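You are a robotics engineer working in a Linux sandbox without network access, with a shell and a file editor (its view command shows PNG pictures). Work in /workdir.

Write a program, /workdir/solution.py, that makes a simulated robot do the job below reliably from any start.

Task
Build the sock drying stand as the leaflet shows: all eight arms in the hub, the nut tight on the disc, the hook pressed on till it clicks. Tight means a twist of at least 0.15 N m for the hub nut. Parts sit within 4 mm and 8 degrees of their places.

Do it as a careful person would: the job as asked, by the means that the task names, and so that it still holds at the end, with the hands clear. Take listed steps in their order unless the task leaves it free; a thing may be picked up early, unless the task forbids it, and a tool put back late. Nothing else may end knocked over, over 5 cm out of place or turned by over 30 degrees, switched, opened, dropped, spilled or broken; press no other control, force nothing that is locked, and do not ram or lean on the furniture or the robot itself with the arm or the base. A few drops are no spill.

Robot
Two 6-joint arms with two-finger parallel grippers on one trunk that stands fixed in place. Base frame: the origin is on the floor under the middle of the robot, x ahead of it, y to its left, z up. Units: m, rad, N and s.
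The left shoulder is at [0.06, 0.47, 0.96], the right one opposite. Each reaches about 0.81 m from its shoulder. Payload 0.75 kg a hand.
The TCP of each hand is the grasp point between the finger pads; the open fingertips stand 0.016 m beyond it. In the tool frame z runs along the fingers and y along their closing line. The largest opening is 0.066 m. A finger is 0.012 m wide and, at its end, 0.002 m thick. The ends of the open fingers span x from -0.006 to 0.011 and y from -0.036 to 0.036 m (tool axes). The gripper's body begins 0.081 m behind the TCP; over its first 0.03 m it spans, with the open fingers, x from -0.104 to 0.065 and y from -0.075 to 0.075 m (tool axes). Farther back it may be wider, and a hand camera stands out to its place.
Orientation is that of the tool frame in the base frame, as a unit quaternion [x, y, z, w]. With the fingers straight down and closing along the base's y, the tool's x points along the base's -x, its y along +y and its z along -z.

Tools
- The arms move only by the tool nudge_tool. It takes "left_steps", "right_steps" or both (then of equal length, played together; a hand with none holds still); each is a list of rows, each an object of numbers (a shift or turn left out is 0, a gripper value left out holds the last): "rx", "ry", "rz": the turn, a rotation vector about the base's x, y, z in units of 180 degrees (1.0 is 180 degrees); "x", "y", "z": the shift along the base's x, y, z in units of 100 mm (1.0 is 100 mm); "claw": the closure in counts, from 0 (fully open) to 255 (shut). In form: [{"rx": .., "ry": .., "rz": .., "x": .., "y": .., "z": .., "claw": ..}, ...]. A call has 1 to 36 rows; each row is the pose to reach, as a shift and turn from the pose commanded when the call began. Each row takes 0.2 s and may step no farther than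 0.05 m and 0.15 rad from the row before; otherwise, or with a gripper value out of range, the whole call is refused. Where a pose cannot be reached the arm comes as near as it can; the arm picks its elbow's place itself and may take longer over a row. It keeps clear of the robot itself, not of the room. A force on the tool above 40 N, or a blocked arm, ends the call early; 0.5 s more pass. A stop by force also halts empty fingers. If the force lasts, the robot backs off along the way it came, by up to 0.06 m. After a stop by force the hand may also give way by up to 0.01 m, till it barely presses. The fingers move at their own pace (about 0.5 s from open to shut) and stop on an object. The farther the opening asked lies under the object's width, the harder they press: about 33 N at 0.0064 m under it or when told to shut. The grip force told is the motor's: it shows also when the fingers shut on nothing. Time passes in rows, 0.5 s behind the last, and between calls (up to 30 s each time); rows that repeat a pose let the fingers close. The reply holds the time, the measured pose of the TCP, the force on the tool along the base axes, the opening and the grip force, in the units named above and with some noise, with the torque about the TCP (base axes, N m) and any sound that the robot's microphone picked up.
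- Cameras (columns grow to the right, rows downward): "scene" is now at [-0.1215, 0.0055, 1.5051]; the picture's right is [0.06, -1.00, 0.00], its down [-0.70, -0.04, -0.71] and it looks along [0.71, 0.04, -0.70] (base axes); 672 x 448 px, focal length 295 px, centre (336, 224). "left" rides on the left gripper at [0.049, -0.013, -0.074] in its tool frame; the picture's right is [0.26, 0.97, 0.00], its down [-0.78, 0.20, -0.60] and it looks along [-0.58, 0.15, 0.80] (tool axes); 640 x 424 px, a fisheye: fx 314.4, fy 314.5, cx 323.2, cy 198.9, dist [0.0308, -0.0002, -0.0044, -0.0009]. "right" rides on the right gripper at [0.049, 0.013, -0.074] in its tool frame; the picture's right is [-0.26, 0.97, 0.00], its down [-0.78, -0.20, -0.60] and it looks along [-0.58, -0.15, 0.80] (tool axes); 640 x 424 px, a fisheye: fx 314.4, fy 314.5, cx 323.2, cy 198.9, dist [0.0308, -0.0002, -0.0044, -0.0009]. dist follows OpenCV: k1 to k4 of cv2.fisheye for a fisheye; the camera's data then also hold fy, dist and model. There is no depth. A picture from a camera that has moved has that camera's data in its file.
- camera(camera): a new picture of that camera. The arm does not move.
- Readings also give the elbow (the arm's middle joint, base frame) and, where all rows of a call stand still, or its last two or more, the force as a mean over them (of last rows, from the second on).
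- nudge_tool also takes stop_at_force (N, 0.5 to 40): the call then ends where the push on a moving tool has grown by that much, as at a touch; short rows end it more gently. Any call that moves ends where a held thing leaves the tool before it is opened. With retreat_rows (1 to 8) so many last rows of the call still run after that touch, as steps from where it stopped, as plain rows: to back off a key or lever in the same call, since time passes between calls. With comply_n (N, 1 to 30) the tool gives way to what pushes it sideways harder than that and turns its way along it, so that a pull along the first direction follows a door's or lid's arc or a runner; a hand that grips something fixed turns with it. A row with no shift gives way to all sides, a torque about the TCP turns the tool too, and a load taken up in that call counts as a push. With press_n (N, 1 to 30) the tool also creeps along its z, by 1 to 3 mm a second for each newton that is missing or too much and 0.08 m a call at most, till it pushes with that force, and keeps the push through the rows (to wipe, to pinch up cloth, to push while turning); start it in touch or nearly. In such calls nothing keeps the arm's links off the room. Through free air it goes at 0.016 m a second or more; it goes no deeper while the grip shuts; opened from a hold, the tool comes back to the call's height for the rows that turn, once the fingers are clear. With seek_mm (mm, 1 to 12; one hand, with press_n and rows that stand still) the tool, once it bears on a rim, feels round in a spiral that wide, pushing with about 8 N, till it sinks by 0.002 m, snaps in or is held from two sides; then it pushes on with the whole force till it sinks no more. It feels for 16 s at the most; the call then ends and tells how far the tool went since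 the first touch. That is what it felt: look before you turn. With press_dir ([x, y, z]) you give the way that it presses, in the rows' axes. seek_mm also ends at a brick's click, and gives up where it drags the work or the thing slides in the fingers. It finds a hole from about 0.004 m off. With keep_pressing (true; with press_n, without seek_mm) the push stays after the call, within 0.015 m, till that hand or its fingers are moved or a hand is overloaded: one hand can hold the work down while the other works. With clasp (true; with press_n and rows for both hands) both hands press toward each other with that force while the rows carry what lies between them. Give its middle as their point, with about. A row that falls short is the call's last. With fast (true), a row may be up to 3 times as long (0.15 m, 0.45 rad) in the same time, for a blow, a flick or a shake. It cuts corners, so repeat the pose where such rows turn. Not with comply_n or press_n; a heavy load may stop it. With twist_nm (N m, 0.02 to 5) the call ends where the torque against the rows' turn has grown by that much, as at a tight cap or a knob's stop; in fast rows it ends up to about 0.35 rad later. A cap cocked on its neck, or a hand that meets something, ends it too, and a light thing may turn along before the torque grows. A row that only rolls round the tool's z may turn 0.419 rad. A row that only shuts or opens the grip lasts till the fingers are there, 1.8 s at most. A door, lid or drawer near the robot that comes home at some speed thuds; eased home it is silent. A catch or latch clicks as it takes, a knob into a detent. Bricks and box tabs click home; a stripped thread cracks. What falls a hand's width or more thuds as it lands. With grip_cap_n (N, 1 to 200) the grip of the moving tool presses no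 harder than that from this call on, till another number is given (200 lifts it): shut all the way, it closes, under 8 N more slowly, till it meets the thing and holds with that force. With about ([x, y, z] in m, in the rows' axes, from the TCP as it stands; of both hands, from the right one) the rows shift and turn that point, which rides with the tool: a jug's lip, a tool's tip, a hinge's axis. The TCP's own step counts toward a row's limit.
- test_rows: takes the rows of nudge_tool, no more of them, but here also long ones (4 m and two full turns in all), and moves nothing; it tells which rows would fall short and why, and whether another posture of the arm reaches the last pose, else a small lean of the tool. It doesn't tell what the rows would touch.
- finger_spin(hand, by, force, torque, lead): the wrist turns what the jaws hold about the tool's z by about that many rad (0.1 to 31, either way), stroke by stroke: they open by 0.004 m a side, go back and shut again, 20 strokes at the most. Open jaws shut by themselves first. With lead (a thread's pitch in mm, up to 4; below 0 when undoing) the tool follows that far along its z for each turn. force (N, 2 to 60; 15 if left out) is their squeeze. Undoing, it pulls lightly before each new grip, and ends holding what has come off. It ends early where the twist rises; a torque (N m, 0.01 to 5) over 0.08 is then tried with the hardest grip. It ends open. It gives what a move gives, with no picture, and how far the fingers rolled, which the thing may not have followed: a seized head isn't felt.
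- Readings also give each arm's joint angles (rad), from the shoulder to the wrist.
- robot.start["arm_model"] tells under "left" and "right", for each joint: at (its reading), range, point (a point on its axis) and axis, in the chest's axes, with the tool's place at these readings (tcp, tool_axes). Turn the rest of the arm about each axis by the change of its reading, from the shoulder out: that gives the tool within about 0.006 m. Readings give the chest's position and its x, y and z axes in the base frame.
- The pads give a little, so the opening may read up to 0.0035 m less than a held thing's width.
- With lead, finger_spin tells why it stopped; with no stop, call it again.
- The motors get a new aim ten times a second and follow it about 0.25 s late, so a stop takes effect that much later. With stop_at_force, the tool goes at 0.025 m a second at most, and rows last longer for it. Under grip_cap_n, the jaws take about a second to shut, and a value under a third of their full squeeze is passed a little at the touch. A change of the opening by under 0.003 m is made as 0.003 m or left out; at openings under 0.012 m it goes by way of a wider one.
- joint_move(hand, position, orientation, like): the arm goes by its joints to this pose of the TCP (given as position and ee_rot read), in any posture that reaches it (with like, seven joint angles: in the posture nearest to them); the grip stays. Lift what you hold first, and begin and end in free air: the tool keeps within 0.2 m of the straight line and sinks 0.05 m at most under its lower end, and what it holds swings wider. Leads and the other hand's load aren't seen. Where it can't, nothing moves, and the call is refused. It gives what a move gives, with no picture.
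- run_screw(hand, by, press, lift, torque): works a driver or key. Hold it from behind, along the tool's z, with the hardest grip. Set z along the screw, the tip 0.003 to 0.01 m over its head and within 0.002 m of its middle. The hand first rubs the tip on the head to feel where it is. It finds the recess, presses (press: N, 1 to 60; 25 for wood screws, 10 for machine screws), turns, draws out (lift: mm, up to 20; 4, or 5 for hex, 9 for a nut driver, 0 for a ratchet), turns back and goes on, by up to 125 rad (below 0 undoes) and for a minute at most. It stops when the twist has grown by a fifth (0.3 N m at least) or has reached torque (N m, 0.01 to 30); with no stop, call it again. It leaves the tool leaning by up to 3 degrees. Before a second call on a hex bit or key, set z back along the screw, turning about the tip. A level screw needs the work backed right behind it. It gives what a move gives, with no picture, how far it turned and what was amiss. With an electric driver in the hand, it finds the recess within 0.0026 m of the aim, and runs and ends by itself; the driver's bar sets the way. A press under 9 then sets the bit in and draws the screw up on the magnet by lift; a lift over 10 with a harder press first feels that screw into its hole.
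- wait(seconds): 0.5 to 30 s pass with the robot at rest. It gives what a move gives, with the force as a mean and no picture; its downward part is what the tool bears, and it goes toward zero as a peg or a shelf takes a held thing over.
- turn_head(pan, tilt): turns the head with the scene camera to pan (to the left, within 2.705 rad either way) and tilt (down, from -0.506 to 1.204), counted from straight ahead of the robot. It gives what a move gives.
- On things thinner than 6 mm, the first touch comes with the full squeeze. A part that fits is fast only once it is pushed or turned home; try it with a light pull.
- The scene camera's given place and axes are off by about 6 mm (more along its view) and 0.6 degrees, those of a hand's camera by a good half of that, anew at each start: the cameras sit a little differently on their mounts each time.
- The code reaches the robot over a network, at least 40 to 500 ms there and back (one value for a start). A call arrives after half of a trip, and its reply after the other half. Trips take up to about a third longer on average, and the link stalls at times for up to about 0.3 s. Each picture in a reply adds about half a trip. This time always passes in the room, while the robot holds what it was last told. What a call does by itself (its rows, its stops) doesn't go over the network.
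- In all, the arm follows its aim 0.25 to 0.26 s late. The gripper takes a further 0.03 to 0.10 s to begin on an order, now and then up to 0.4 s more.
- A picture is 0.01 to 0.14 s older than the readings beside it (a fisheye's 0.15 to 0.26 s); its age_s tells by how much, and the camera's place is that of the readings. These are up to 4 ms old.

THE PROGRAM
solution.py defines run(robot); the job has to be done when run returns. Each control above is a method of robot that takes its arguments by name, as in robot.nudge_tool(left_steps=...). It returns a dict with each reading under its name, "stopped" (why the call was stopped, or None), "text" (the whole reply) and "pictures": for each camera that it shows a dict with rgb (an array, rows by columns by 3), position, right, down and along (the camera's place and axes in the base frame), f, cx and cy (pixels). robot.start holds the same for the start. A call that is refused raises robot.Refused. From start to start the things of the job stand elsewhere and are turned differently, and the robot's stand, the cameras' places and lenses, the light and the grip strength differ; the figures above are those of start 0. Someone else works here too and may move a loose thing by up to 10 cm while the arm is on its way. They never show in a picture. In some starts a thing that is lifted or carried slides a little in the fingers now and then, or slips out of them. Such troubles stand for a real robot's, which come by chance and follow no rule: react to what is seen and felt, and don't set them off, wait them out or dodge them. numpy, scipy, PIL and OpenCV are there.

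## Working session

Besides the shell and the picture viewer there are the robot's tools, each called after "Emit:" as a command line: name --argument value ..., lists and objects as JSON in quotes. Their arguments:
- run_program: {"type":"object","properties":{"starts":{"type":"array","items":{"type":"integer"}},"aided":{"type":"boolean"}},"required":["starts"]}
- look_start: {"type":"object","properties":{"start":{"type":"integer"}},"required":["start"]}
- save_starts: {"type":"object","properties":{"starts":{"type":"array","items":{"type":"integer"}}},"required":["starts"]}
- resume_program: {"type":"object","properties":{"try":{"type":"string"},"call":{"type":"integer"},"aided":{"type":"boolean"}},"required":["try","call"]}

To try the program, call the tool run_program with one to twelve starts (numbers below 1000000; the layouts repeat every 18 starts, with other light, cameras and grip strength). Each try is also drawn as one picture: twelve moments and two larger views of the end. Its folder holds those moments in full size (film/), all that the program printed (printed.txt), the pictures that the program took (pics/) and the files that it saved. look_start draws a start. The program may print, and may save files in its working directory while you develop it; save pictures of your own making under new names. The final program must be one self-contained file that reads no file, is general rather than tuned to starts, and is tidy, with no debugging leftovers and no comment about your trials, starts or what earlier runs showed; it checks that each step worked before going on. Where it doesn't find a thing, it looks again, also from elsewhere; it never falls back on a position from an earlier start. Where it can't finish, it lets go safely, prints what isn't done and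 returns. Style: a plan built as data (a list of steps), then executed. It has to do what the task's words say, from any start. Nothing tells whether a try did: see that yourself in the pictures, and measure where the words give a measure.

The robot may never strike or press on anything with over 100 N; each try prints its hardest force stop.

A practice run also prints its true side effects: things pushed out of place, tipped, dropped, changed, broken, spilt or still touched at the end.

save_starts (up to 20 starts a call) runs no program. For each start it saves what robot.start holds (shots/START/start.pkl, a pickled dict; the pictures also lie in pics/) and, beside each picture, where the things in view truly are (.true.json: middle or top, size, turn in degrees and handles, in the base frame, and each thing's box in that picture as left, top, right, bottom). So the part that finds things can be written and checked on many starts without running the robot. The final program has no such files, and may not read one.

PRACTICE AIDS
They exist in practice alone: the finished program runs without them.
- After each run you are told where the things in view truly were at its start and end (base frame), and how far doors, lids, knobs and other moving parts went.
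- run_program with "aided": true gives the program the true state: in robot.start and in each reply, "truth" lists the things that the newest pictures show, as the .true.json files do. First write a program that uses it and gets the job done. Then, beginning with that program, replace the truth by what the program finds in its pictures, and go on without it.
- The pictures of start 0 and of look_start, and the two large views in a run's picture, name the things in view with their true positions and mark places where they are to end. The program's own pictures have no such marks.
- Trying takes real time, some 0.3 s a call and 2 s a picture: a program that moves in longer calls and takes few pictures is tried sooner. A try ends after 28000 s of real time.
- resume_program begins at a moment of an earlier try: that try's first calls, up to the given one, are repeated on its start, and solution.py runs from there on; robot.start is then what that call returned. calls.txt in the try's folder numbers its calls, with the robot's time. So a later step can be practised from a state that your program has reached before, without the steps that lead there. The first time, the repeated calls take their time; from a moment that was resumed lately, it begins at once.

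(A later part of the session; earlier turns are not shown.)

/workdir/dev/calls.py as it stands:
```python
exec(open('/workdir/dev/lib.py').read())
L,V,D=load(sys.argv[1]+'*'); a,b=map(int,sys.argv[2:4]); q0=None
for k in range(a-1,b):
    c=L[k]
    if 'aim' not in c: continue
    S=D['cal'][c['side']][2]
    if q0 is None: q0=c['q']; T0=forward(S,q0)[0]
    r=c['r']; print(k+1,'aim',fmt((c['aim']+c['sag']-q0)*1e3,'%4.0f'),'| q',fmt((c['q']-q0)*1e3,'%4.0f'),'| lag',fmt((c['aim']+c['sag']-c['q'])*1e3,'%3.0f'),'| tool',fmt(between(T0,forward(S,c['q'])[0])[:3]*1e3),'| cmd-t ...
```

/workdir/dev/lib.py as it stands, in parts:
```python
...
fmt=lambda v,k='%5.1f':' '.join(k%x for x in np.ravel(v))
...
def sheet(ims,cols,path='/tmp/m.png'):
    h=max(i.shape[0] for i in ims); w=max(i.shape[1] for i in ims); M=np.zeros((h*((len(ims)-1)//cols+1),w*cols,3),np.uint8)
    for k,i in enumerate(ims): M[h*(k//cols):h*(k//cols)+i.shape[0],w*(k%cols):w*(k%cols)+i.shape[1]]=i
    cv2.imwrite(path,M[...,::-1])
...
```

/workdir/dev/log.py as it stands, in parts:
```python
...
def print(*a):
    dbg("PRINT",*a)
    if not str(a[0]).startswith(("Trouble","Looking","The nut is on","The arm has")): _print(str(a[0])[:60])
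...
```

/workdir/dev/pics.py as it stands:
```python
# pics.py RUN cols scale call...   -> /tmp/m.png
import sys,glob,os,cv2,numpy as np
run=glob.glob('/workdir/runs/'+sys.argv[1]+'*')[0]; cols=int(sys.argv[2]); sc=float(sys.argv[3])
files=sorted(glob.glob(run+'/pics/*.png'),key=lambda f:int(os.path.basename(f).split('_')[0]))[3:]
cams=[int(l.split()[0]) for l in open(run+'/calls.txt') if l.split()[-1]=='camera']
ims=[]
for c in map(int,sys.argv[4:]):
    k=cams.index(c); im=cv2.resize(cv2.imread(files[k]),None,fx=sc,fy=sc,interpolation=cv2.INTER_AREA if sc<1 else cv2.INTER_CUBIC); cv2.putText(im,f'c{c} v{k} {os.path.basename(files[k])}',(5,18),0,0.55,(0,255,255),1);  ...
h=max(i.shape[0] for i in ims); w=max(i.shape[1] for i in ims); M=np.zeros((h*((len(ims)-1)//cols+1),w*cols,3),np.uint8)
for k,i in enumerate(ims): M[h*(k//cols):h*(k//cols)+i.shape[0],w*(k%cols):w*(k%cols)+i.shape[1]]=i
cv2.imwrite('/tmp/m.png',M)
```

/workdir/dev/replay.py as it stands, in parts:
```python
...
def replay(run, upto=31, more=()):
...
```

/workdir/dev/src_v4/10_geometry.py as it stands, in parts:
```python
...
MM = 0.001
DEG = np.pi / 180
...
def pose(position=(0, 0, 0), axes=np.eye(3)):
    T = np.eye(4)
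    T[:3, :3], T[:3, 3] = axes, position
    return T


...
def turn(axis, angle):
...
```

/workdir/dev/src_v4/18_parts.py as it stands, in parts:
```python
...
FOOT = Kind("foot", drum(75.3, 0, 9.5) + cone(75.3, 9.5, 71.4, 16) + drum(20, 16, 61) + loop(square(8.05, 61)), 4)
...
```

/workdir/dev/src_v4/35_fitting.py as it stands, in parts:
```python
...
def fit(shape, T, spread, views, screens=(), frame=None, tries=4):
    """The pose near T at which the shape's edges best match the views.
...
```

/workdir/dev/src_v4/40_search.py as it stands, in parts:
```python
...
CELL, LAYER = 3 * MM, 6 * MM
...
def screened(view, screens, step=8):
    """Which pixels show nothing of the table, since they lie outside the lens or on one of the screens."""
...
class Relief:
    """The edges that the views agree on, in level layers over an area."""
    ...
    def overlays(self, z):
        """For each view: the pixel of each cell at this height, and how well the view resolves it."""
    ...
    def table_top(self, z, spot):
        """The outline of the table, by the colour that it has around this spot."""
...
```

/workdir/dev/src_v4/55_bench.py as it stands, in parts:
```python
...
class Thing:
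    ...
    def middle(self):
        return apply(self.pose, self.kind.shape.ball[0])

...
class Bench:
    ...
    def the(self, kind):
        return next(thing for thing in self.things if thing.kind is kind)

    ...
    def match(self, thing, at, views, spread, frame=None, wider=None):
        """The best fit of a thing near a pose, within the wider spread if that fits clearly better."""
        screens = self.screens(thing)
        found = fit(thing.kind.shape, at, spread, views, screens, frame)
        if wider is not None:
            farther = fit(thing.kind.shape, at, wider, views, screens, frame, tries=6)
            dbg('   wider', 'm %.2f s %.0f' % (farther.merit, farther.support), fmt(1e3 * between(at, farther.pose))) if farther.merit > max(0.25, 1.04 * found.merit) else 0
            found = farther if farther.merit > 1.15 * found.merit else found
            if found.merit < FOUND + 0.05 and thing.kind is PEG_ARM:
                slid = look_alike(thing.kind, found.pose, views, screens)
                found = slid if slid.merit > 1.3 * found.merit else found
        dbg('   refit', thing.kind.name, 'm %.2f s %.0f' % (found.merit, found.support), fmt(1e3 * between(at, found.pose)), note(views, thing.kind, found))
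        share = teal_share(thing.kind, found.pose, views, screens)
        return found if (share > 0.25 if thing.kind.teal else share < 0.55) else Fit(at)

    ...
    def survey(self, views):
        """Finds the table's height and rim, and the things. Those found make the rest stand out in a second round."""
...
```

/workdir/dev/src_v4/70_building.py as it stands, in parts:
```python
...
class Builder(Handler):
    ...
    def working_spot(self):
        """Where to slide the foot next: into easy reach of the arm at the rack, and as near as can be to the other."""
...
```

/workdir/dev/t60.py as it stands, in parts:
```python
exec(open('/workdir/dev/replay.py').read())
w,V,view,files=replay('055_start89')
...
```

View /tmp/m.png

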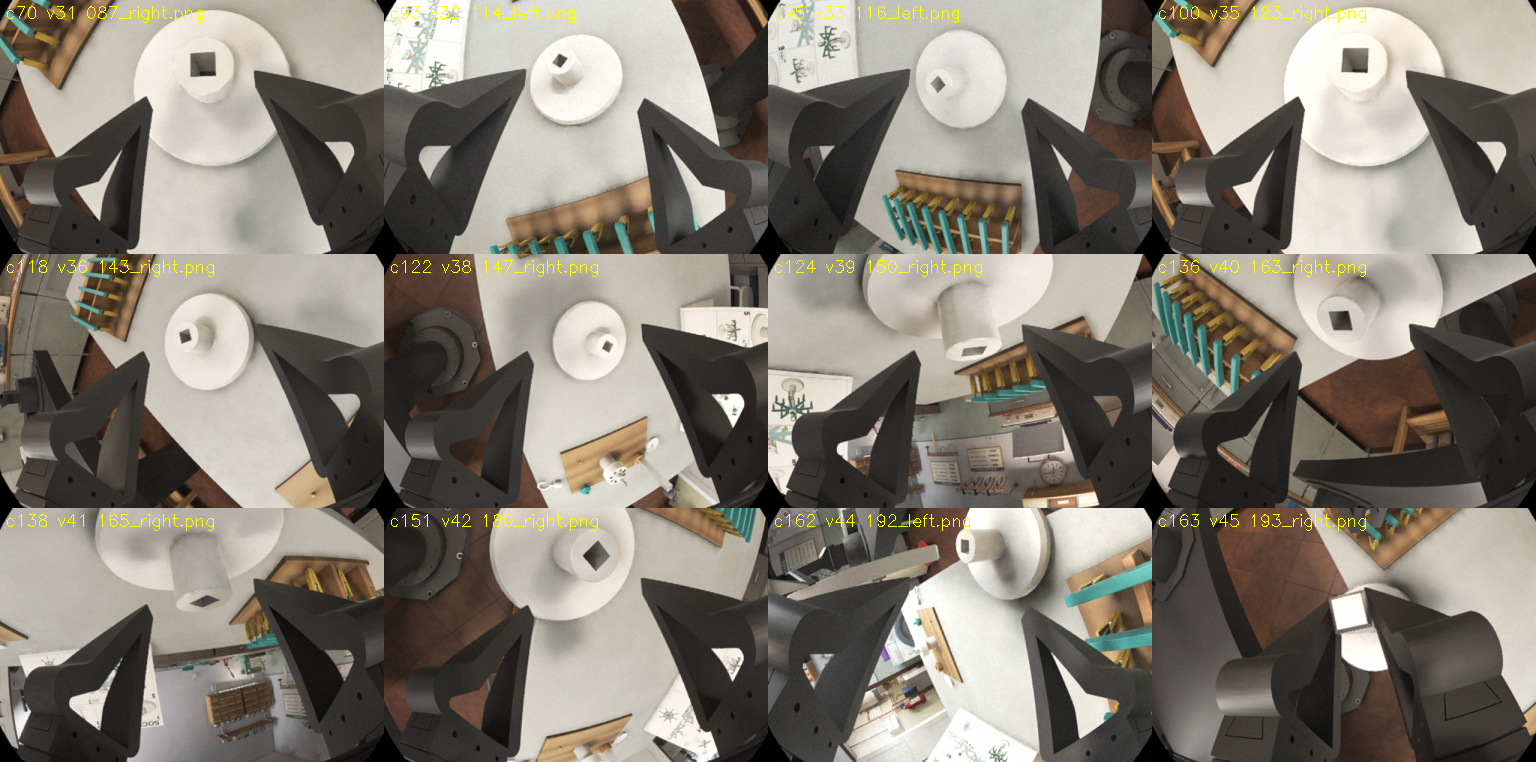

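```bash
cd /workdir && cat > dev/t61.py <<'E'
exec(open('/workdir/dev/replay.py').read())
VERBOSE=False
w,V,view,files=replay('055_start90')
cams=[l.split()[:2] for l in open('/workdir/runs/055_start90/calls.txt') if l.split()[-1]=='camera']
T=pose([0.42,0.06,0.743])
for k in range(39,len(files)):
    v=view(k); v.screens=[]
    fs=[fit(FOOT.shape,U,[12*MM,12*MM,1*MM,0.03,0.03,0.1],[v],tries=6) for U in (T,pose([0.4,0.07,0.743]),pose([0.368,0.088,0.743])@turn('y',-0.11))]
    f=max(fs,key=lambda f:f.merit)
    if f.merit>0.42 and f.support>40: T=f.pose; print(k,cams[k],v.camera[0],'m %.2f s %.0f'%(f.merit,f.support),fmt(1e3*f.pose[:3,3]),fmt(f.pose[:2,2]/DEG))
E
time python3 dev/t61.py; python3 dev/pics.py 055_start90 4 0.6 168 169 183 184 189 197 205 217 218 224 232 242
```

```text
40 ['136', '244.7'] r m 0.47 s 136 418.7  45.1 743.3  -0.3   0.4
41 ['138', '250.6'] r m 0.42 s 104 419.1  46.1 743.6  -0.1   0.1
42 ['151', '268.3'] r m 0.52 s 164 370.2  86.7 742.8  -5.8   0.4
44 ['162', '291.2'] l m 0.53 s 120 369.6  87.7 742.0  -5.8   0.9
46 ['166', '295.1'] l m 0.48 s 110 369.5  86.9 741.2  -5.8   1.2
47 ['168', '303.5'] l m 0.42 s 74 369.1  86.6 742.7  -5.4   0.4
49 ['183', '327.4'] l m 0.49 s 136 369.1  86.7 742.3  -5.6   0.7
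57 ['217', '407.8'] l m 0.53 s 142 370.1  87.2 741.4  -6.1   0.8
61 ['242', '454.3'] r m 0.58 s 79 371.4  87.9 741.4  -6.1   0.5
62 ['252', '476.6'] l m 0.50 s 111 369.2  89.0 741.4  -5.7   0.6
63 ['263', '497.8'] r m 0.54 s 87 369.6  87.5 741.6  -5.8   0.3
65 ['267', '501.4'] r m 0.50 s 82 369.7  87.4 741.7  -5.7   0.2
66 ['269', '508.3'] r m 0.56 s 128 371.3  86.8 741.7  -5.9   0.4
68 ['295', '547.4'] r m 0.48 s 82 370.7  87.2 741.9  -5.7   0.3
70 ['299', '551.4'] r m 0.45 s 77 370.5  87.2 742.1  -5.7   0.4
71 ['301', '559.7'] r m 0.49 s 151 369.6  87.2 741.9  -5.2   0.2
74 ['332', '596.5'] r m 0.48 s 148 369.2  87.1 741.7  -5.2   0.2
77 ['351', '629.0'] r m 0.56 s 65 369.3  87.7 741.6  -5.4   0.1
79 ['355', '641.2'] r m 0.51 s 41 369.9  87.9 741.6  -5.3   0.5
81 ['369', '689.1'] l m 0.43 s 72 369.7  87.8 741.0  -6.0   0.9
83 ['376', '694.8'] l m 0.44 s 72 369.8  87.5 740.7  -6.0   0.9
120 ['558', '969.4'] l m 0.46 s 77 369.3  85.5 740.6  -5.9   0.9
134 ['619', '1065.4'] l m 0.48 s 59 365.9  82.9 740.3  -5.2   0.9
146 ['697', '1177.6'] r m 0.52 s 89 369.0  88.6 740.5  -5.8   0.2
148 ['701', '1180.4'] r m 0.52 s 88 369.1  88.5 740.6  -5.9   0.2
151 ['710', '1187.9'] r m 0.50 s 86 369.0  88.1 740.9  -5.9   0.4
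160 ['761', '1278.1'] r m 0.57 s 55 369.3  90.7 741.2  -5.6   0.6
real	0m18.371s
user	0m33.585s
sys	0m0.504s
```

View /tmp/m.png

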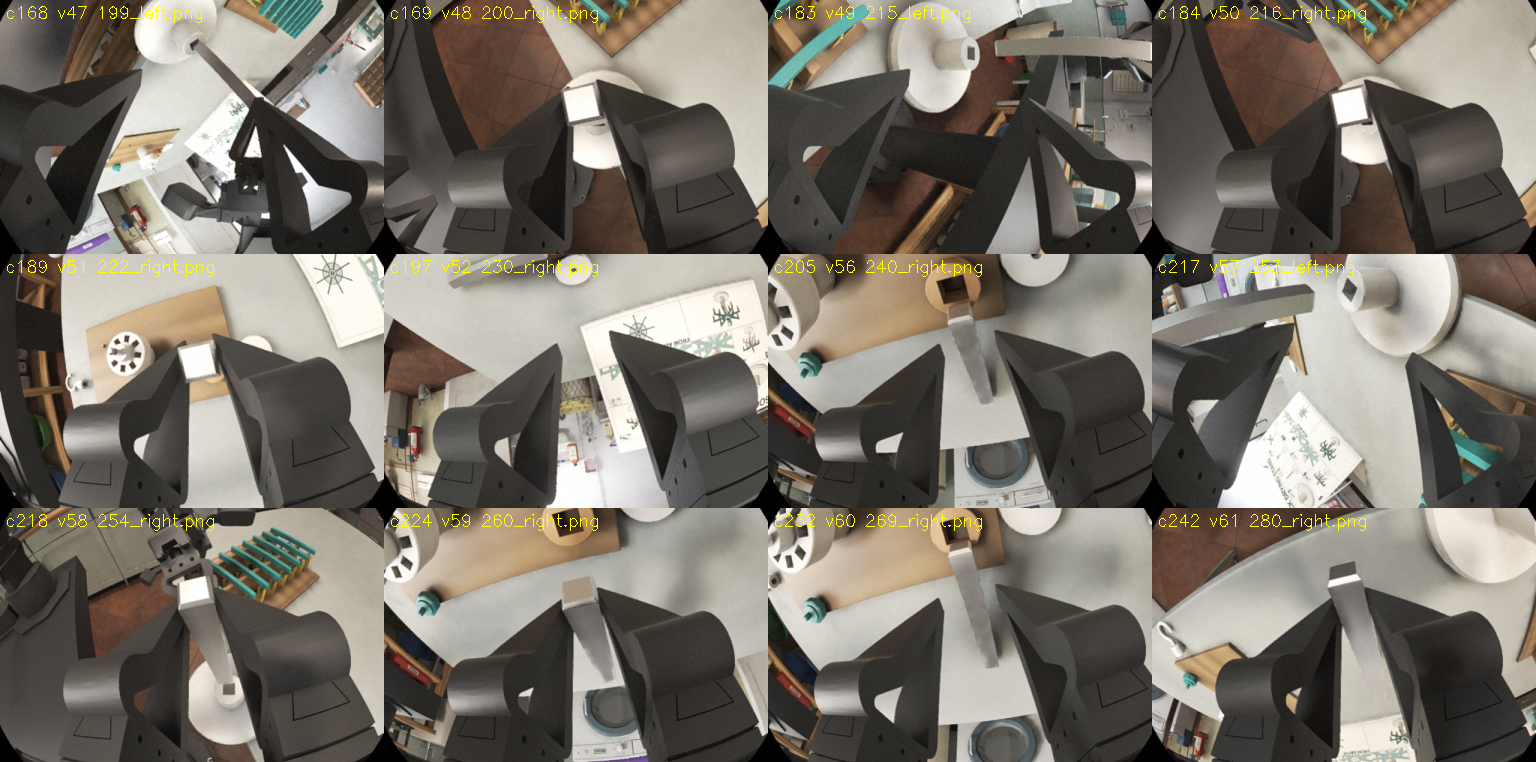

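```bash
cd /workdir && cat src/60_moves.py; sed -n 1,135p src/40_search.py
```

```text
# ---------------------------------------------------------------- getting about

DOWN = np.diag([-1.0, 1, -1, 1])


def attitude(azimuth, lean=0.0, roll=0.0):
    """The tool's axes with the fingers down, then leant so that they point toward the azimuth."""
    return turn("z", azimuth) @ turn("y", -lean) @ DOWN @ turn("z", roll)


def beside_shoulder(arm, ahead, inward, up, azimuth, lean, roll):
    """A tool pose from the shoulder, mirrored for the right arm (m and degrees)."""
    side = np.sign(arm.shoulder_read[1, 3])
    return arm.shoulder_read @ shift(ahead, -side * inward, up) @ attitude(*DEG * np.r_[side * azimuth, lean, side * roll])


def sweep(change):
    """About how far the hand moves with this change of the joint angles."""
    return np.linalg.norm(change * [0.55, 0.55, 0.45, 0.25, 0.25, 0.13], axis=-1)


RETREATS = [(0.05, 1, 0), (0.1, 0.95, 0), (0.17, 0.85, 0), (0.26, 0.7, 0), (0.34, 0.55, 0), (0.05, 0.7, 0),
            (0.16, 0.55, 0), (0.005, 0.8, 0), (0.005, 1, 0.2), (0.005, 1, -0.2), (0.17, 0.85, 0.25), (0.17, 0.85, -0.25)]
PARKED = (0.21, -0.12, 0.14, 30, 0, 0)
GLANCES = [(0.30, -0.04, 0.11, -25, 22, 0), (0.40, 0.03, 0.04, -60, 30, 0), (0.34, -0.03, 0.04, -120, 30, -60),
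           (0.19, 0.42, 0.04, -90, 20, -100), (0.24, 0.22, 0.04, -40, 35, -80), (0.36, 0.37, 0.06, -40, 35, -25),
           (0.30, 0.35, 0.03, 0, -15, 0), (0.39, 0.17, 0.03, -30, -15, 0), (0.16, 0.29, 0.16, -10, 20, -10),
           (0.45, 0.08, 0.07, -10, 5, 10), (0.38, 0.17, 0.12, -10, 25, 30), (0.34, 0.25, 0.09, -30, 10, 60),
           (0.42, 0.11, 0.04, 0, 35, 95), (0.28, 0.22, 0.04, 80, 30, 110)]


class Mover:
    """Moves the arms about the bench without touching anything, and looks for things."""

    def __init__(self, robot):
        self.rig = Rig(robot)
        self.arms = list(self.rig.arms.values())
        self.bench = Bench(self.rig)
        self.looked_from, self.missed_from = [], []

    def other(self, arm):
        return self.arms[1 - self.arms.index(arm)]

    def get_bearings(self):
        """Looks at the room from many sides, well above the table, to calibrate the robot and find the things."""
        def go(arm, place):
            arm.play(arm.aims([arm.solve(beside_shoulder(arm, *place))]), 0.24)

        for arm in self.arms:
            q = arm.joints()
            arm.jump(np.r_[q[0], q[1] - 0.2, q[2:] + [0.1, 0, 0.1, 0]])
            go(arm, PARKED)
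        views = []
        for pan, tilt in ((0.35, 0.75), (-0.35, 0.75), (0, 0.85)):
            self.rig.call("turn_head", pan=pan, tilt=tilt)
            views.append(self.rig.look("scene"))
        for arm in self.arms:
            for place in GLANCES:
                go(arm, place)
                views.append(self.rig.look(arm.side))
            go(arm, PARKED)
        agreeing = self.rig.calibrate(views)
        dbg('agree', agreeing, *[fmt(np.r_[a.offset, between(a.mount_read, a.mount), between(a.shoulder_read, a.shoulder)] * 1e3, '%.0f') + ';' for a in self.arms])
        if np.median(agreeing) < 30:
            raise Failure("the pictures do not agree with each other")
        self.bench.survey(views)
        if self.bench.the(RACK).pose is None:
            self.seek(self.bench.the(RACK))

    def room(self, arm, q, opening, others, enough=0.03):
        """How clear the arm and its load are at these joint angles."""
        *hand, forearm, upper = arm.bodies(q, opening)
        hand += self.bench.load(arm, q)
        return self.bench.room(hand + [forearm], others, clearance(hand, [upper], enough))

    def route(self, arm, goal, width, berth):
        """The postures of a clear way to the goal, or None: straight through the joints, or over what is between."""
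        start = arm.joints()
        others = self.bench.bodies() + self.other(arm).bodies() + self.bench.load(self.other(arm))
        ends = [(q, self.room(arm, q, width, others)) for q in (start, goal)]
        stops = np.array([start, goal] + self.retreats(arm, start) + self.retreats(arm, goal))

        @functools.cache
        def clear(a, b):
            for q in np.linspace(stops[a], stops[b], int(sweep(stops[b] - stops[a]) / 0.025) + 2)[1:]:
                need = min([0.028] + [gap - 2 * MM + 0.12 * max(sweep(q - end) - 0.05, 0) for end, gap in ends])
                if self.room(arm, q, width, others) < min(need, berth * need):
                    return False
            return True

        lengths = sweep(stops[:, None] - stops) + 0.02
        while True:
            toward = shortest_path(lengths, indices=1, return_predecessors=True)[1]
            if toward[0] < 0:
                return None
            route = [0]
            while route[-1] != 1:
                route.append(toward[route[-1]])
            blocked = next((leg for leg in itertools.pairwise(route) if not clear(*leg)), None)
            if blocked is None:
                dbg('   travel', arm.side, route, fmt(goal, '%.2f'), 'room', fmt([e[1] * 1e3 for e in ends], '%.0f'), berth)
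                return list(stops[route[1:]])
            lengths[blocked] = lengths[blocked[::-1]] = np.inf

    def travel(self, arm, T, opening=None):
        """Brings the tool to a pose by a clear way, if it can one that gives everything a wide berth."""
        goal, width = arm.reach(T), max(arm.opening(), opening or 0)
        route = next(filter(None, (self.route(arm, goal, width, berth) for berth in (1, 0.7, 0.35))), None)
        if not route:
            raise Failure(f"the {arm.side} arm has no clear way")
        arm.trim = np.zeros(6)
        arm.play(arm.aims(route), 0.16 if arm.held else 0.22, opening)

    @staticmethod
    def retreats(arm, q):
        """Postures with the wrist higher, nearer or more to a side than at q, and the hand turned much the same way."""
        wrist = forward(np.eye(4), q)[1][4]
        postures = []
        for rise, share, swing in RETREATS:
            radius = max(share * np.linalg.norm(wrist[:2]), 0.2)
            raised = backward(np.eye(4), shift(radius, 0, wrist[2] + rise + HAND))
            posture = np.r_[q[0] + swing, raised[1:3], q[3], q[4] + np.cos(q[3]) * np.sum(q[1:3] - raised[1:3]), q[5]]
            if np.isfinite(posture).all():
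                postures.append(np.clip(posture, *(arm.limits.T + arm.offset + [[0.03], [-0.03]])))
        return postures

    def park(self, arm):
        T = beside_shoulder(arm, *PARKED)
        if np.linalg.norm(between(arm.tool(), T)) > 0.1:
            self.travel(arm, T, None if arm.held else OPEN)
        if not arm.in_step:
            arm.jump(arm.solve(T))

    def viewpoints(self, arm, point, elevations, distances, keep_from=(), across=np.zeros(3), dip=0.25):
        """Tool poses, the best first, from which the hand's camera sees the point, if it can across a direction.

        The line of sight dips toward the fingers. Places that have been looked from in this step come later."""
        sight = unit([-dip, -6 * arm.mount[1, 3], 1])
        sideways = unit(np.cross(sight, [1, 0, 0]))
        eye_to_tool = inverse(pose(arm.mount[:3, 3], np.c_[np.cross(sideways, sight), sideways, sight]))
        ways = list(itertools.product(range(0, 360, 15), enumerate(elevations), enumerate(distances), range(0, 360, 60)))
        poses = np.array([pose(point) @ attitude(azimuth * DEG, (90 - elevation) * DEG, roll * DEG) @ shift(z=-distance)
                          for azimuth, (_, elevation), (_, distance), roll in ways]) @ eye_to_tool
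        joints = backward(arm.shoulder, poses)
        costs = (arm.strain(poses) + [0.4 * way[1][0] + 0.3 * way[2][0] for way in ways]
                 + 0.25 * np.nan_to_num(np.abs(joints - arm.joints()).max(1)) + (poses[:, :3, :3] @ sight @ across) ** 2
                 + 0.3 * sum(np.linalg.norm(poses[:, :3, 3] - place, axis=1) < 0.06 for place in self.looked_from))
        busy = self.other(arm).bodies() + list(keep_from)
        others = self.bench.bodies() + busy + self.bench.load(self.other(arm))
        screens = [(shape, T, 0) for shape, T in others]
        for k in np.argsort(costs)[:np.isfinite(costs).sum()]:
            eye = apply(poses[k], arm.mount[:3, 3])
            near = point[None] + 0.045 * unit(eye - point)
            if not hidden(near, eye, screens, 3 * MM).any() and self.room(arm, joints[k], OPEN, others) > 0.025:
                yield poses[k]

    def watch(self, arm, point, elevations=(60, 45, 75, 30), distances=(0.17, 0.22, 0.3), **wishes):
        """Points an empty hand's camera at the point. Tells whether it could."""
        for T in itertools.islice(self.viewpoints(arm, point, elevations, distances, **wishes), 0, 12, 4):
            try:
                self.looked_from.append(T[:3, 3])
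                self.travel(arm, T, OPEN)
                return True
            except Failure as failure:
                print(f"Looking from elsewhere, as {failure}.")
        return False

    def nearer_arm(self, point):
        return min(self.arms, key=lambda arm: np.linalg.norm(point - arm.shoulder[:3, 3]) + bool(arm.held))

    def rack_hand(self):
        return min(self.arms, key=lambda arm: np.linalg.norm(self.bench.the(RACK).middle - arm.shoulder[:3, 3]))

    def inspect(self, thing, spread, arm=None, **wishes):
        """Takes a close look at a thing. Tells whether it is about where it should be."""
        arm = arm or self.nearer_arm(thing.middle)
        self.park(self.other(arm))
        return self.watch(arm, thing.middle, **wishes) and self.bench.refit(thing, [self.rig.look(arm.side)], spread)

    def seek(self, thing):
        """Looks for a thing that is not where it was: first round that place, then all over the table."""
        height, views = self.bench.height, []
        spots = [np.array([x, y, height]) for x in (0.34, 0.56) for y in (-0.42, -0.16, 0.1, 0.36)]
        last_pose = thing.last_pose if thing.pose is None else thing.pose
        if last_pose is not None:
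            last_seen = apply(last_pose, thing.kind.shape.ball[0])
            spots.sort(key=lambda spot: np.linalg.norm(spot - last_seen))
            spots.insert(0, np.r_[last_seen[:2], height])
        for spot in spots:
            arm = self.nearer_arm(spot)
            self.park(self.other(arm))
            eyes, aimed = [], spot + 0.06 * thing.fitted * UP
            for T in self.viewpoints(arm, aimed, (62, 50, 75), (0.3, 0.36, 0.24), dip=0.5):
                eye = apply(T, arm.mount[:3, 3])
                if all(np.linalg.norm(eye - other) > 0.15 for other in eyes):
                    eyes.append(eye)
                    self.looked_from.append(T[:3, 3])
                    self.travel(arm, T, OPEN)
                    views.append(self.rig.look(arm.side))
                if len(eyes) == 3:
                    break
            if eyes and self.bench.find_near(thing, views, spot, SURE):
                return
        if not any(self.bench.find_near(thing, views, spot, FOUND + 0.05) for spot in spots):
            raise Failure(f"the {thing.kind.name} is nowhere to be seen")


# ---------------------------------------------------------------- searching the table

CELL, LAYER = 3 * MM, 6 * MM
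WORK_AREA = np.array([[0.15, -0.72], [0.93, 0.66]])
PAIRS = np.triu_indices(3)


def screened(view, screens, step=8):
    """Which pixels show nothing of the table, since they lie outside the lens or on one of the screens."""
    rows, columns = view.rgb.shape[:2]
    pixels = np.stack(np.meshgrid(np.arange(columns // step), np.arange(rows // step)), -1) * step + (step - 1) / 2
    far = apply(view.pose, 2 * view.rays(pixels)).reshape(-1, 3)
    blind = hidden(far, view.pose[:3, 3], screens, 3 * MM).reshape(pixels.shape[:2]) | ~view.shows(pixels)
    return cv2.resize(blind.astype(np.float32), (columns, rows)) > 0.2


def edge_directions(view):
    """A picture at half size of which directions in space the edges allow, and of where it shows the room."""
    x, y = (1e-4 * slope.astype(np.float32) for slope in view.slopes)
    xx, xy, yy = (cv2.GaussianBlur((a * b).mean(2), (0, 0), 1.3)[::2, ::2] for a, b in ((x, x), (x, y), (y, y)))
    clear = ~screened(view, view.screens)[::2, ::2]
    strength = clear * np.hypot(xx - yy, 2 * xy) / (xx + yy + FAINT ** 2)
    angle = np.arctan2(2 * xy, xx - yy) / 2
    pixels = 2.0 * np.stack(np.meshgrid(*map(np.arange, xx.shape[::-1])), -1)
    ray = view.rays(pixels) @ view.pose[:3, :3].T
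    across = unit(view.rays(pixels + np.stack([np.cos(angle), np.sin(angle)], -1)) @ view.pose[:3, :3].T - ray)
    along = np.cross(ray, across)
    i, j = PAIRS
    tensor = strength[..., None] * (along[..., i] * along[..., j] - across[..., i] * across[..., j])
    return tensor[..., :3].astype(np.float32), np.dstack([tensor[..., 3:], clear]).astype(np.float32)


def template(shape, count=70):
    """Some of the edge samples that are seen from above: points and directions."""
    samples = []
    for eye in circle(0.2, 0.33, 5) + shape.ball[0]:
        points = outline(shape.edges, eye)
        samples.append(np.c_[points, shape.edges[:, 3:6]][~shape.blocks(points, eye, -0.15 * MM)])
    samples = np.vstack(samples)
    return np.random.default_rng(0).permutation(samples[samples[:, 2] < 0.16])[:count]


class Relief:
    """The edges that the views agree on, in level layers over an area."""

    def __init__(self, views, area=WORK_AREA):
        self.views, self.origin = views, area[0]
        self.size = np.ceil((area[1] - area[0]) / CELL / 4).astype(int) * 4
        self.cells = np.stack(np.meshgrid(*map(np.arange, self.size), indexing="ij"), -1) * CELL + self.origin
        self.pictures = [edge_directions(view) for view in views]
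        self.layers, self.explained, self.on_table = {}, np.zeros((0, 3)), np.ones(self.size, bool)

    def overlays(self, z):
        """For each view: the pixel of each cell at this height, and how well the view resolves it."""
        x, y = ((np.arange(-1, n // 4 + 1) * 4 + 1.5) * CELL + start for n, start in zip(self.size, self.origin))
        points = np.stack(np.broadcast_arrays(x[:, None], y, z), -1)
        for view in self.views:
            distance = np.linalg.norm(points - view.pose[:3, 3], axis=2)
            coarse = np.dstack([view.project(points), np.minimum(0.3 / distance, 1) ** 2]).astype(np.float32)
            fine = cv2.resize(coarse, None, fx=4, fy=4)[4:-4, 4:-4]
            yield fine[..., :2].copy(), fine[..., 2:]

    def layer(self, number):
        if number not in self.layers:
            total = 0
            for halves, (pixels, weight) in zip(self.pictures, self.overlays(number * LAYER)):
                total += weight * np.dstack([cv2.remap(half, pixels / 2, None, cv2.INTER_LINEAR) for half in halves])
            self.layers[number] = total[..., :6] / (total[..., 6:] + 0.08)
            self.erase(number, self.explained)
        return self.layers[number]

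    def erase(self, number, points):
        marks = np.zeros(self.size + 2, np.uint8)
        cells = (points[np.abs(points[:, 2] - number * LAYER) < 2.5 * LAYER, :2] - self.origin) / CELL
        marks[tuple(np.clip(np.rint(cells).astype(int) + 1, 0, self.size + 1).T)] = 1
        self.layers[number][cv2.dilate(marks[1:-1, 1:-1], np.ones((5, 5), np.uint8)) > 0] *= 0.2

    def explain(self, shape, T):
        """Takes out the edges of a thing that has been found."""
        points = apply(T, shape.edges[:, :3])
        self.explained = np.vstack([self.explained, points])
        for number in self.layers:
            self.erase(number, points)

    def rate(self, samples, T):
        """How well a template at this pose, shifted to each cell, matches the edges."""
        rating = np.zeros(self.size, np.float32)
        cells = np.rint(apply(T, samples[:, :3]) / [CELL, CELL, LAYER]).astype(int)
        for (i, j, k), direction in zip(cells, samples[:, 3:] @ T[:3, :3].T):
            form = (np.outer(direction, direction) * (2 - np.eye(3)))[PAIRS].astype(np.float32)
            here, there = (tuple(slice(max(0, s * d), max(0, n + s * d)) for d, n in zip((i, j), self.size))
                           for s in (-1, 1))
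            rating[here] += self.layer(int(k))[there] @ form
        return rating * self.on_table / len(samples)

    def guesses(self, kind, rest, heights, places=3, each=3):
        """Likely poses of a thing that rests this way at one of these heights: a few at each of a few places."""
        period = 2 * np.pi / (max(kind.sides, 1) if rest[2, 2] > 0.99 else 1)
        turns = int(period * min(kind.shape.ball[1], 0.1) / (6 * MM)) + 2 if kind.sides else 1
        samples, peaks, groups = template(kind.shape.at(rest)), [], []
        for z, yaw in itertools.product(heights, np.arange(turns) * period / turns):
            rating = self.rate(samples, shift(z=z) @ turn("z", yaw))
            for _ in range(places):
                _, best, _, cell = cv2.minMaxLoc(rating)
                peaks.append((best, self.origin + CELL * np.array(cell[::-1]), z, yaw))
                cv2.circle(rating, cell, 8, -1, -1)
        for _, where, z, yaw in sorted(peaks, key=lambda peak: -peak[0]):
            if len(groups) < places and all(np.linalg.norm(where - centre) >= 0.024 for centre, _ in groups):
                groups.append((where, []))
            for centre, yaws in groups:
                apart = all(abs(wrapped(yaw - other, period)) > period / 5 for other in yaws)
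                if np.linalg.norm(where - centre) < 0.024 and len(yaws) < each and apart:
                    yaws.append(yaw)
                    yield shift(*where, z) @ turn("z", yaw) @ rest

    def table_top(self, z, spot):
        """The outline of the table, by the colour that it has around this spot."""
        votes, total = np.zeros(self.size), np.zeros(self.size)
        ring = np.abs(np.linalg.norm(self.cells - spot[:2], axis=2) - 0.13) < 0.04
        for view, (pixels, weight) in zip(self.views, self.overlays(z)):
            colour = np.log(cv2.remap(cv2.blur(view.rgb, (3, 3)), pixels, None, cv2.INTER_LINEAR) + 10.0)
            seen = cv2.remap(1 - screened(view, view.screens).astype(np.uint8), pixels, None, cv2.INTER_NEAREST) > 0
            if (seen & ring).sum() > 0.3 * ring.sum():
                change = colour - np.median(colour[seen & ring], 0)
                votes += weight[..., 0] * seen * (change.std(2) < 0.07) * (change.mean(2) > -0.45)
                total += weight[..., 0] * seen
        bare = cv2.morphologyEx((votes > 0.6 * total).astype(np.uint8), cv2.MORPH_OPEN, np.ones((7, 7), np.uint8))
        patches = cv2.connectedComponents(bare)[1]
        points = self.cells[patches == np.bincount(patches[bare > 0]).argmax()]
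        return points[ConvexHull(points).vertices]


def best_views(views, point, count=7):
    """The nearest views that show this point."""
    showing = [view for view in views if view.shows(view.project(point), 15)
```

```bash
cd /workdir && cat > dev/t62.py <<'E'
exec(open('/workdir/dev/replay.py').read())
VERBOSE=False
w,V,view,files=replay('055_start90')
R=Relief(V); ims=[]
for z in (0.740,0.743,0.746):
    spot=np.array([0.564,0.011,0.77]); self=R
    votes, total = np.zeros(self.size), np.zeros(self.size)
    ring = np.abs(np.linalg.norm(self.cells - spot[:2], axis=2) - 0.13) < 0.04
    for view_, (pixels, weight) in zip(self.views, self.overlays(z)):
        colour = np.log(cv2.remap(cv2.blur(view_.rgb, (3, 3)), pixels, None, cv2.INTER_LINEAR) + 10.0)
        seen = cv2.remap(1 - screened(view_, view_.screens).astype(np.uint8), pixels, None, cv2.INTER_NEAREST) > 0
        if (seen & ring).sum() > 0.3 * ring.sum():
            change = colour - np.median(colour[seen & ring], 0)
            votes += weight[..., 0] * seen * (change.std(2) < 0.07) * (change.mean(2) > -0.45)
            total += weight[..., 0] * seen
    r=votes/(total+1e-9); im=np.dstack([r*255,r*255,(r>0.6)*255]).astype(np.uint8)
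    rim=R.table_top(z,spot); cv2.polylines(im,[np.rint((rim-R.origin)/CELL).astype(np.int32)[:,::-1].copy()],True,(255,0,0)); print(z,rim[rim[:,0]<0.5].round(3).tolist())
    ims.append(im[::-1,::-1])
sheet(ims,3)
b=w.bench; b.survey(V); f=b.the(FOOT)
for p in ([0.419,0.046],[0.37,0.087]):
    f.pose[:2,3]=p; print(w.working_spot())
print([(t.kind.name,None if t.pose is None else t.middle.round(3).tolist()) for t in b.things[:9]])
E
time python3 dev/t62.py
```

```text
0.74 [[0.444, 0.642], [0.423, 0.642], [0.414, 0.639], [0.411, 0.636], [0.408, 0.627], [0.282, -0.645], [0.282, -0.663], [0.285, -0.669], [0.291, -0.678], [0.294, -0.681], [0.3, -0.684]]
0.743 [[0.441, 0.636], [0.414, 0.636], [0.408, 0.63], [0.405, 0.609], [0.282, -0.63], [0.282, -0.663], [0.285, -0.669], [0.291, -0.678], [0.297, -0.681]]
0.746 [[0.495, 0.63], [0.408, 0.63], [0.405, 0.624], [0.279, -0.639], [0.279, -0.657], [0.285, -0.669], [0.294, -0.678], [0.489, -0.696]]
[0.4    0.07   0.7427]
None
[('foot', [0.37, 0.087, 0.774]), ('arm board', [0.563, 0.271, 0.773]), ('hub board', [0.525, -0.329, 0.757]), ('leaflet', [0.88, -0.199, 0.879]), ('pole', [0.611, -0.382, 0.827]), ('hub', [0.511, -0.327, 0.8]), ('disc', [0.675, -0.378, 0.748]), ('nut', [0.432, -0.394, 0.765]), ('hook', [0.35, -0.321, 0.75])]
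real	1m2.447s
user	1m22.108s
sys	0m4.649s
```

View /tmp/m.png

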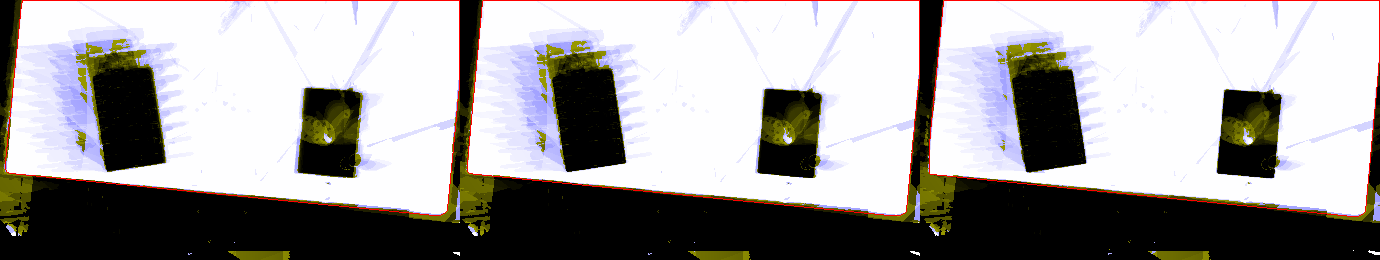

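```bash
cd /workdir && for d in runs/054* runs/047* runs/038* runs/035*; do echo "== $d"; grep -E "foot from|  drag|grasp foot" $d/dbg.txt | sed 's/^\[[^]]*\] *//; s/  */ /g; s/np.float64//g' | awk '/^drag/{printf "  p%s(%s,%s)l%s", $2,$3,$4,$7; next} /^grasp/{printf " %s", $3; next} {printf "\n%s %s -> %s %s", $3,$4,$7,$8}' | uniq | cut -c1-200 | sed 1d; echo; done
```

```text
== runs/054_start61
358.8 136.8 -> [0.31 0.03 left  p12.0(-26.3,-57.2)l-7.2  p9.9(-3.4,-21.4)l-2.1
327.4 93.7 -> None [0.461,

== runs/054_start63
465.1 24.5 -> [0.35 0.035 left  p12.0(-115.9,10.3)l1.1  p12.3(-82.9,-0.9)l-6.4  p10.4(-41.4,-4.2)l-11.4
346.2 39.4 -> None [0.517,

== runs/054_start70
543.9 59.0 -> [0.39 0.065 left  p12.0(-117.9,4.3)l4.2  p13.3(-87.5,-5.9)l-1.6  p12.8(-50.7,-8.4)l-4.2  p11.5(-11.3,-6.1)l-7.3
417.4 61.5 -> [0.39 0.065 left  p12.0(-26.8,3.8)l-2.9
391.8 68.3 -> None [0.521,

== runs/054_start83
487.2 51.0 -> [0.335 0.025 left  p12.0(-126.6,-21.5)l3.7  p13.1(-94.8,-21.8)l-5.5  p11.5(-54.5,-16.1)l-5.4  p9.8(-14.4,-9.3)l-6.9
349.9 35.5 -> None [0.523,

== runs/054_start87
441.9 -109.0 -> [0.325 0.02 right  p12.0(-45.1,49.9)l-12.6  p8.2(-11.4,16.2)l-4.1
393.4 -74.7 -> [0.32 0.015 right  p12.0(-37.3,45.2)l-13.8  p8.0(-2.7,10.4)l-4.7
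349.9 -42.1 -> [0.32 0.015 left  p12.0(-30.4,56.3)l-3.1  p11.1(-15.0,21.3)l-4.6
321.0 16.1 -> None [0.524,

== runs/047_start1026
564.4 11.5 -> [0.4 0.07 right  p12.0(-122.4,43.7)l6.5  p13.9(-93.2,40.6)l-5.9  p12.2(-54.0,28.2)l-5.3  p10.6(-15.1,15.6)l-49.6
395.6 69.4 -> None [0.522,

== runs/047_start1028
436.9 -97.8 -> [0.3 0.005 right
471.2 -167.4 -> [0.3 0.005 right  p12.0(-39.6,39.9)l-10.1  p9.0(-6.2,9.6)l-3.3
427.8 -143.1 -> [0.3 0.005 right  p12.0(-33.9,39.3)l-10.8
397.7 -124.3 -> [0.3 0.005 right  p12.0(-29.1,38.5)l-12.0
367.8 -105.8 -> [0.3 0.005 right  p12.0(-28.2,46.1)l-28.0
340.5 -69.7 -> [0.3 0.005 left  p12.0(-30.7,56.9)l-2.6  p11.2(-18.7,20.7)l-5.2
307.8 -20.8 -> [0.3 0.005 left  p12.0(-7.6,25.7)l-3.5
301.8 3.0 -> None [0.528,

== runs/047_start1031
414.7 169.7 -> None [0.467,

== runs/047_start1044
564.0 12.0 -> [0.405 0.07 right  p12.0(-114.3,41.6)l9.4  p14.8(-88.0,39.1)l-4.0  p13.6(-50.7,27.2)l-3.3  p12.6(-14.1,14.2)l-11.8
429.3 53.8 -> None [0.556,

== runs/047_start1050
570.9 -49.4 -> [ 0.39 right  p12.0(-126.1,31.2)l5.3  p13.6(-95.8,29.9)l-4.2  p12.3(-57.2,22.1)l-7.0  p10.2(-16.2,12.0)l-5.7
432.3 -23.8 -> [ 0.39 right  p12.0(-42.7,18.6)l7.7  p14.3(-16.0,11.4)l-17.3
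368.6 -4.3 -> None [0.567,

== runs/047_start1091
487.4 51.6 -> [0.34 0.025 left  p12.0(-125.3,-22.6)l0.3  p12.1(-90.3,-21.3)l-3.6  p11.0(-51.8,-16.3)l-4.0  p9.8(-13.6,-7.9)l-7.6
350.9 34.1 -> None [0.524,
352.1 34.0 -> None [0.524,

== runs/047_start68
493.1 6.3 -> [0.38 0.055 right  p12.0(-113.0,47.3)l7.7  p14.3(-85.5,42.2)l-7.9  p11.9(-44.9,27.6)l-20.3
369.9 35.9 -> None [0.532,

== runs/038_start54
563.9 12.3 -> [0.4 0.07 right  p12.0(-103.7,36.6)l8.1  p14.4(-76.1,33.9)l-5.2  p12.9(-38.2,20.3)l-0.8
464.2 51.4 -> [0.4 0.07 left  p12.0(-64.3,19.1)l-0.2  p11.9(-32.0,4.4)l-4.4
402.6 74.5 -> None [0.523,

== runs/038_start55
580.6 128.2 -> [0.425 0.095 left  p12.0(-126.9,-26.9)l2.0  p12.6(-93.2,-26.4)l-3.8  p11.4(-54.5,-20.8)l-5.9  p9.7(-14.0,-12.2)l-9.6
440.4 102.1 -> None [0.528,

== runs/038_start56
436.5 -96.8 -> [ 0.295 right  p12.0(-46.6,30.3)l-3.9  p10.8(-13.1,10.4)l-11.3
384.0 -79.3 -> [ 0.325 right  p12.0(-59.1,74.0)l2.7  p12.8(-38.7,49.1)l-9.7  p9.9(-6.5,17.6)l-8.3
315.7 -4.5 -> None [0.541,

== runs/038_start57
415.3 40.8 -> [0.34 0.025 right  p12.0(-74.2,-16.7)l1.8  p12.5(-43.3,-2.8)l-7.1
337.9 21.6 -> None [0.526,

== runs/038_start58
483.6 59.0 -> [0.355 0.04 left  p12.0(-127.6,-18.6)l1.5  p12.5(-93.8,-17.9)l-4.5  p11.1(-54.6,-13.0)l-5.5  p9.5(-14.3,-7.0)l-6.8
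348.1 44.6 -> None [0.514,

== runs/038_start59
414.2 170.0 -> None [0.469,

== runs/038_start60
569.2 -48.4 -> [ 0.385 right  p12.0(-126.4,29.9)l7.0  p14.1(-97.9,29.0)l-3.9  p12.9(-59.4,21.8)l-11.3  p9.5(-14.2,10.7)l-8.3
432.7 -24.4 -> [ 0.385 right  p12.0(-48.4,19.5)l-5.5  p10.3(-9.8,6.8)l-6.8
381.7 -12.9 -> None [0.581,
381.3 -13.8 -> None [0.582,

== runs/035_start39
416.2 41.1 -> [0.345 0.03 right  p12.0(-71.0,-11.2)l1.9  p12.6(-39.3,0.1)l-6.8
338.0 26.8 -> None [0.522,
338.6 26.5 -> None [0.523,

== runs/035_start42
570.3 -49.6 -> [ 0.39 right  p12.0(-125.5,30.4)l6.5  p14.0(-96.2,30.3)l-3.8  p12.8(-57.9,22.7)l-6.8  p10.8(-17.5,11.5)l-7.9
432.8 -23.5 -> [ 0.39 right  p12.0(-43.2,17.4)l5.5  p13.6(-14.1,10.5)l-14.1
368.4 -4.9 -> None [0.568,

== runs/035_start46
473.7 70.8 -> [0.33 0.02 left  p12.0(-83.5,-29.1)l1.4  p12.4(-50.6,-21.1)l-9.8  p9.5(-8.7,-5.3)l-6.1
385.4 53.9 -> None [0.528,

== runs/035_start48
368.0 1.1 -> [0.3 0.005 left  p12.0(-68.4,4.1)l-0.8  p11.8(-33.0,-3.1)l-12.8
293.5 8.0 -> None [0.518,

== runs/035_start50
493.2 7.8 -> [0.38 0.055 right  p12.0(-107.0,44.9)l10.4  p15.1(-82.5,39.9)l-10.4  p12.0(-39.6,24.3)l-17.3
367.1 38.2 -> None [0.529,
368.1 38.7 -> None [0.529,

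== runs/035_start51
442.6 -108.8 -> [0.325 0.02 right  p12.0(-55.8,61.0)l13.6  p16.0(-40.2,46.2)l-16.3  p12.0(-2.8,10.8)l-6.7
382.1 -42.3 -> [0.325 0.02 right  p12.0(-56.9,62.2)l11.9  p15.6(-42.2,44.3)l-24.4
323.8 15.2 -> None [0.527,

== runs/035_start53
544.0 -19.5 -> [0.385 0.06 right  p12.0(-114.1,56.5)l9.8  p14.9(-88.9,50.9)l-13.2  p11.0(-46.7,27.5)l-3.5  p9.9(-11.6,11.3)l-6.3
413.2 22.7 -> [0.385 0.06 left  p12.0(-28.0,38.0)l-5.7
387.7 54.0 -> None [0.531,
```

```bash
cd /workdir && for d in runs/047_start1026 runs/047_start68 runs/047_start1050; do grep -E "foot from|  drag|grasp foot|travel" $d/dbg.txt | head -8 | sed 's/  */ /g' | cut -c1-170; done; python3 dev/calls.py 047_start1026 76 83
```

```text
[68 v30 105s] foot from 564.4 11.5 744.5 to [0.4 0.07 0.744] [0.681, 0.698]
[68 v30 105s] grasp foot right lean 50 x up -0.77 skew 0 cost 0.0
[68 v30 105s] travel right [0, 1] 0.59 0.91 1.16 1.05 0.56 -1.43 room 30 16 1
[78 v31 152s] drag 12.0 -122.4 43.7 0.0 lag 6.5 3.8 -8.7 -4.0 -13.9 6.6 1.2 [15.3 1.2 -5.5] 0.0399
[79 v31 154s] drag 13.9 -93.2 40.6 0.0 lag -5.9 -7.1 -1.6 -9.0 -15.5 12.9 14.7 [14.9 0. -8.9] 0.0396
[80 v31 156s] drag 12.2 -54.0 28.2 0.0 lag -5.3 -7.9 -3.6 -11.3 -20.5 19.0 14.8 [12.5 -0.1 -3.7] 0.0396
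[81 v31 157s] drag 10.6 -15.1 15.6 0.0 lag -49.6 -47.3 23.2 -10.9 -24.1 26.2 89.4 [-1.5 -0.9 -6. ] 0.0396
[83 v31 160s] travel right [0, 2, 1] 0.96 0.77 1.09 0.17 0.94 -1.94 room 13 30 1
[68 v30 92s] foot from 493.1 6.3 738.4 to [0.38 0.055 0.7376] [0.633, 0.642]
[68 v30 92s] grasp foot right lean 40 x up -0.64 skew 0 cost 0.1
[68 v30 92s] travel right [0, 1] 0.68 0.77 1.34 0.79 0.58 -1.24 room 30 15 1
[78 v31 136s] drag 12.0 -113.0 47.3 0.0 lag 7.7 4.8 -8.4 -3.8 -11.2 11.2 -9.6 [14.9 -1.5 -4.1] 0.0398
[79 v31 138s] drag 14.3 -85.5 42.2 0.0 lag -7.9 -9.3 -0.9 -10.6 -21.6 17.6 21.8 [13. -1.5 -8.7] 0.0395
[80 v31 140s] drag 11.9 -44.9 27.6 0.0 lag -20.3 -21.1 4.4 -12.6 -26.4 31.7 35.5 [10.4 5. -6.7] 0.0359
[82 v31 143s] travel right [0, 2, 1] 0.99 0.64 1.36 0.17 0.78 -1.94 room 11 30 1
[84 v32 146s] foot from 369.9 35.9 737.3 to None [0.532, 0.591]
[68 v30 104s] foot from 570.9 -49.4 739.7 to [ 0.39 -0.005 0.7387] [0.729, 0.662]
[68 v30 104s] grasp foot right lean 50 x up -0.77 skew 0 cost 0.0
[68 v30 104s] travel right [0, 1] 0.47 0.87 1.28 1.15 0.68 -1.67 room 30 16 1
[76 v31 149s] drag 12.0 -126.1 31.2 0.0 lag 5.3 3.7 -7.1 -3.3 -2.2 -0.1 -6.6 [14.5 -1.4 -4. ] 0.0398
[77 v31 150s] drag 13.6 -95.8 29.9 0.0 lag -4.2 -5.2 -2.7 -8.4 -6.3 8.2 17.4 [13.4 -2.1 0.1] 0.0398
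[78 v31 152s] drag 12.3 -57.2 22.1 0.0 lag -7.0 -8.4 -2.5 -12.7 -14.3 9.1 18.5 [14.3 2.3 -4.6] 0.0398
[79 v31 154s] drag 10.2 -16.2 12.0 0.0 lag -5.7 -8.4 -1.8 -13.6 -14.9 10.4 17.4 [12.4 0.5 -5.2] 0.0396
[81 v31 157s] travel right [0, 2, 1] 0.74 0.68 1.27 0.33 0.98 -2.50 room 12 30 1
76 aim    5    6   -7  -15    3   15 | q    0    0    0    0    0    0 | lag   5   6  -7 -15   3  15 | tool   0.0   0.0   0.0 | cmd-tool -2.3  2.0 -2.9 F -10 -6 1
77 aim    5    6   -7  -15    3   15 | q    0    1   -5  -21    2   19 | lag   5   6  -2   6   1  -4 | tool   0.6  -0.7  -0.2 | cmd-tool -2.9  2.7 -2.7 F -10 -7 2
78 aim  110  -57   97   57   61 -109 | q   15  -39   83   42   44 -113 | lag  95 -18  13  15  17   4 | tool -28.5   2.4  -4.2 | cmd-tool -51.3 43.7  8.1 F 15 1 -6
79 aim  145  -97  181  121   88 -223 | q   56  -76  180  117   59 -235 | lag  89 -21   1   4  29  12 | tool -67.7  14.8  -9.2 | cmd-tool -48.9 39.5 13.6 F 15 0 -9
80 aim  178 -122  229  155  128 -315 | q   97  -98  233  147  108 -323 | lag  80 -25  -4   8  20   8 | tool -106.7  27.4 -11.5 | cmd-tool -42.1 34.6 17.9 F 12 -0 -4
81 aim  193 -130  221  165  146 -348 | q  197 -100  236  143  143 -340 | lag  -4 -30 -15  22   3  -8 | tool -166.1  63.1 -11.1 | cmd-tool  8.1  7.3 26.5 F -2 -1 -6
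82 aim  198 -107  237  130  143 -329 | q  197 -107  233  131  147 -331 | lag   1  -1   4  -1  -4   2 | tool -165.5  63.5  -7.2 | cmd-tool -0.4 -0.5 -1.0 F -2 -2 0
83 aim  144 -253  386  133  178 -377 | q  149 -234  377  131  178 -373 | lag  -5 -19   9   2  -0  -4 | tool -161.7  30.4  22.5 | cmd-tool  2.8 -1.5  8.6 F 7 9 -4
```

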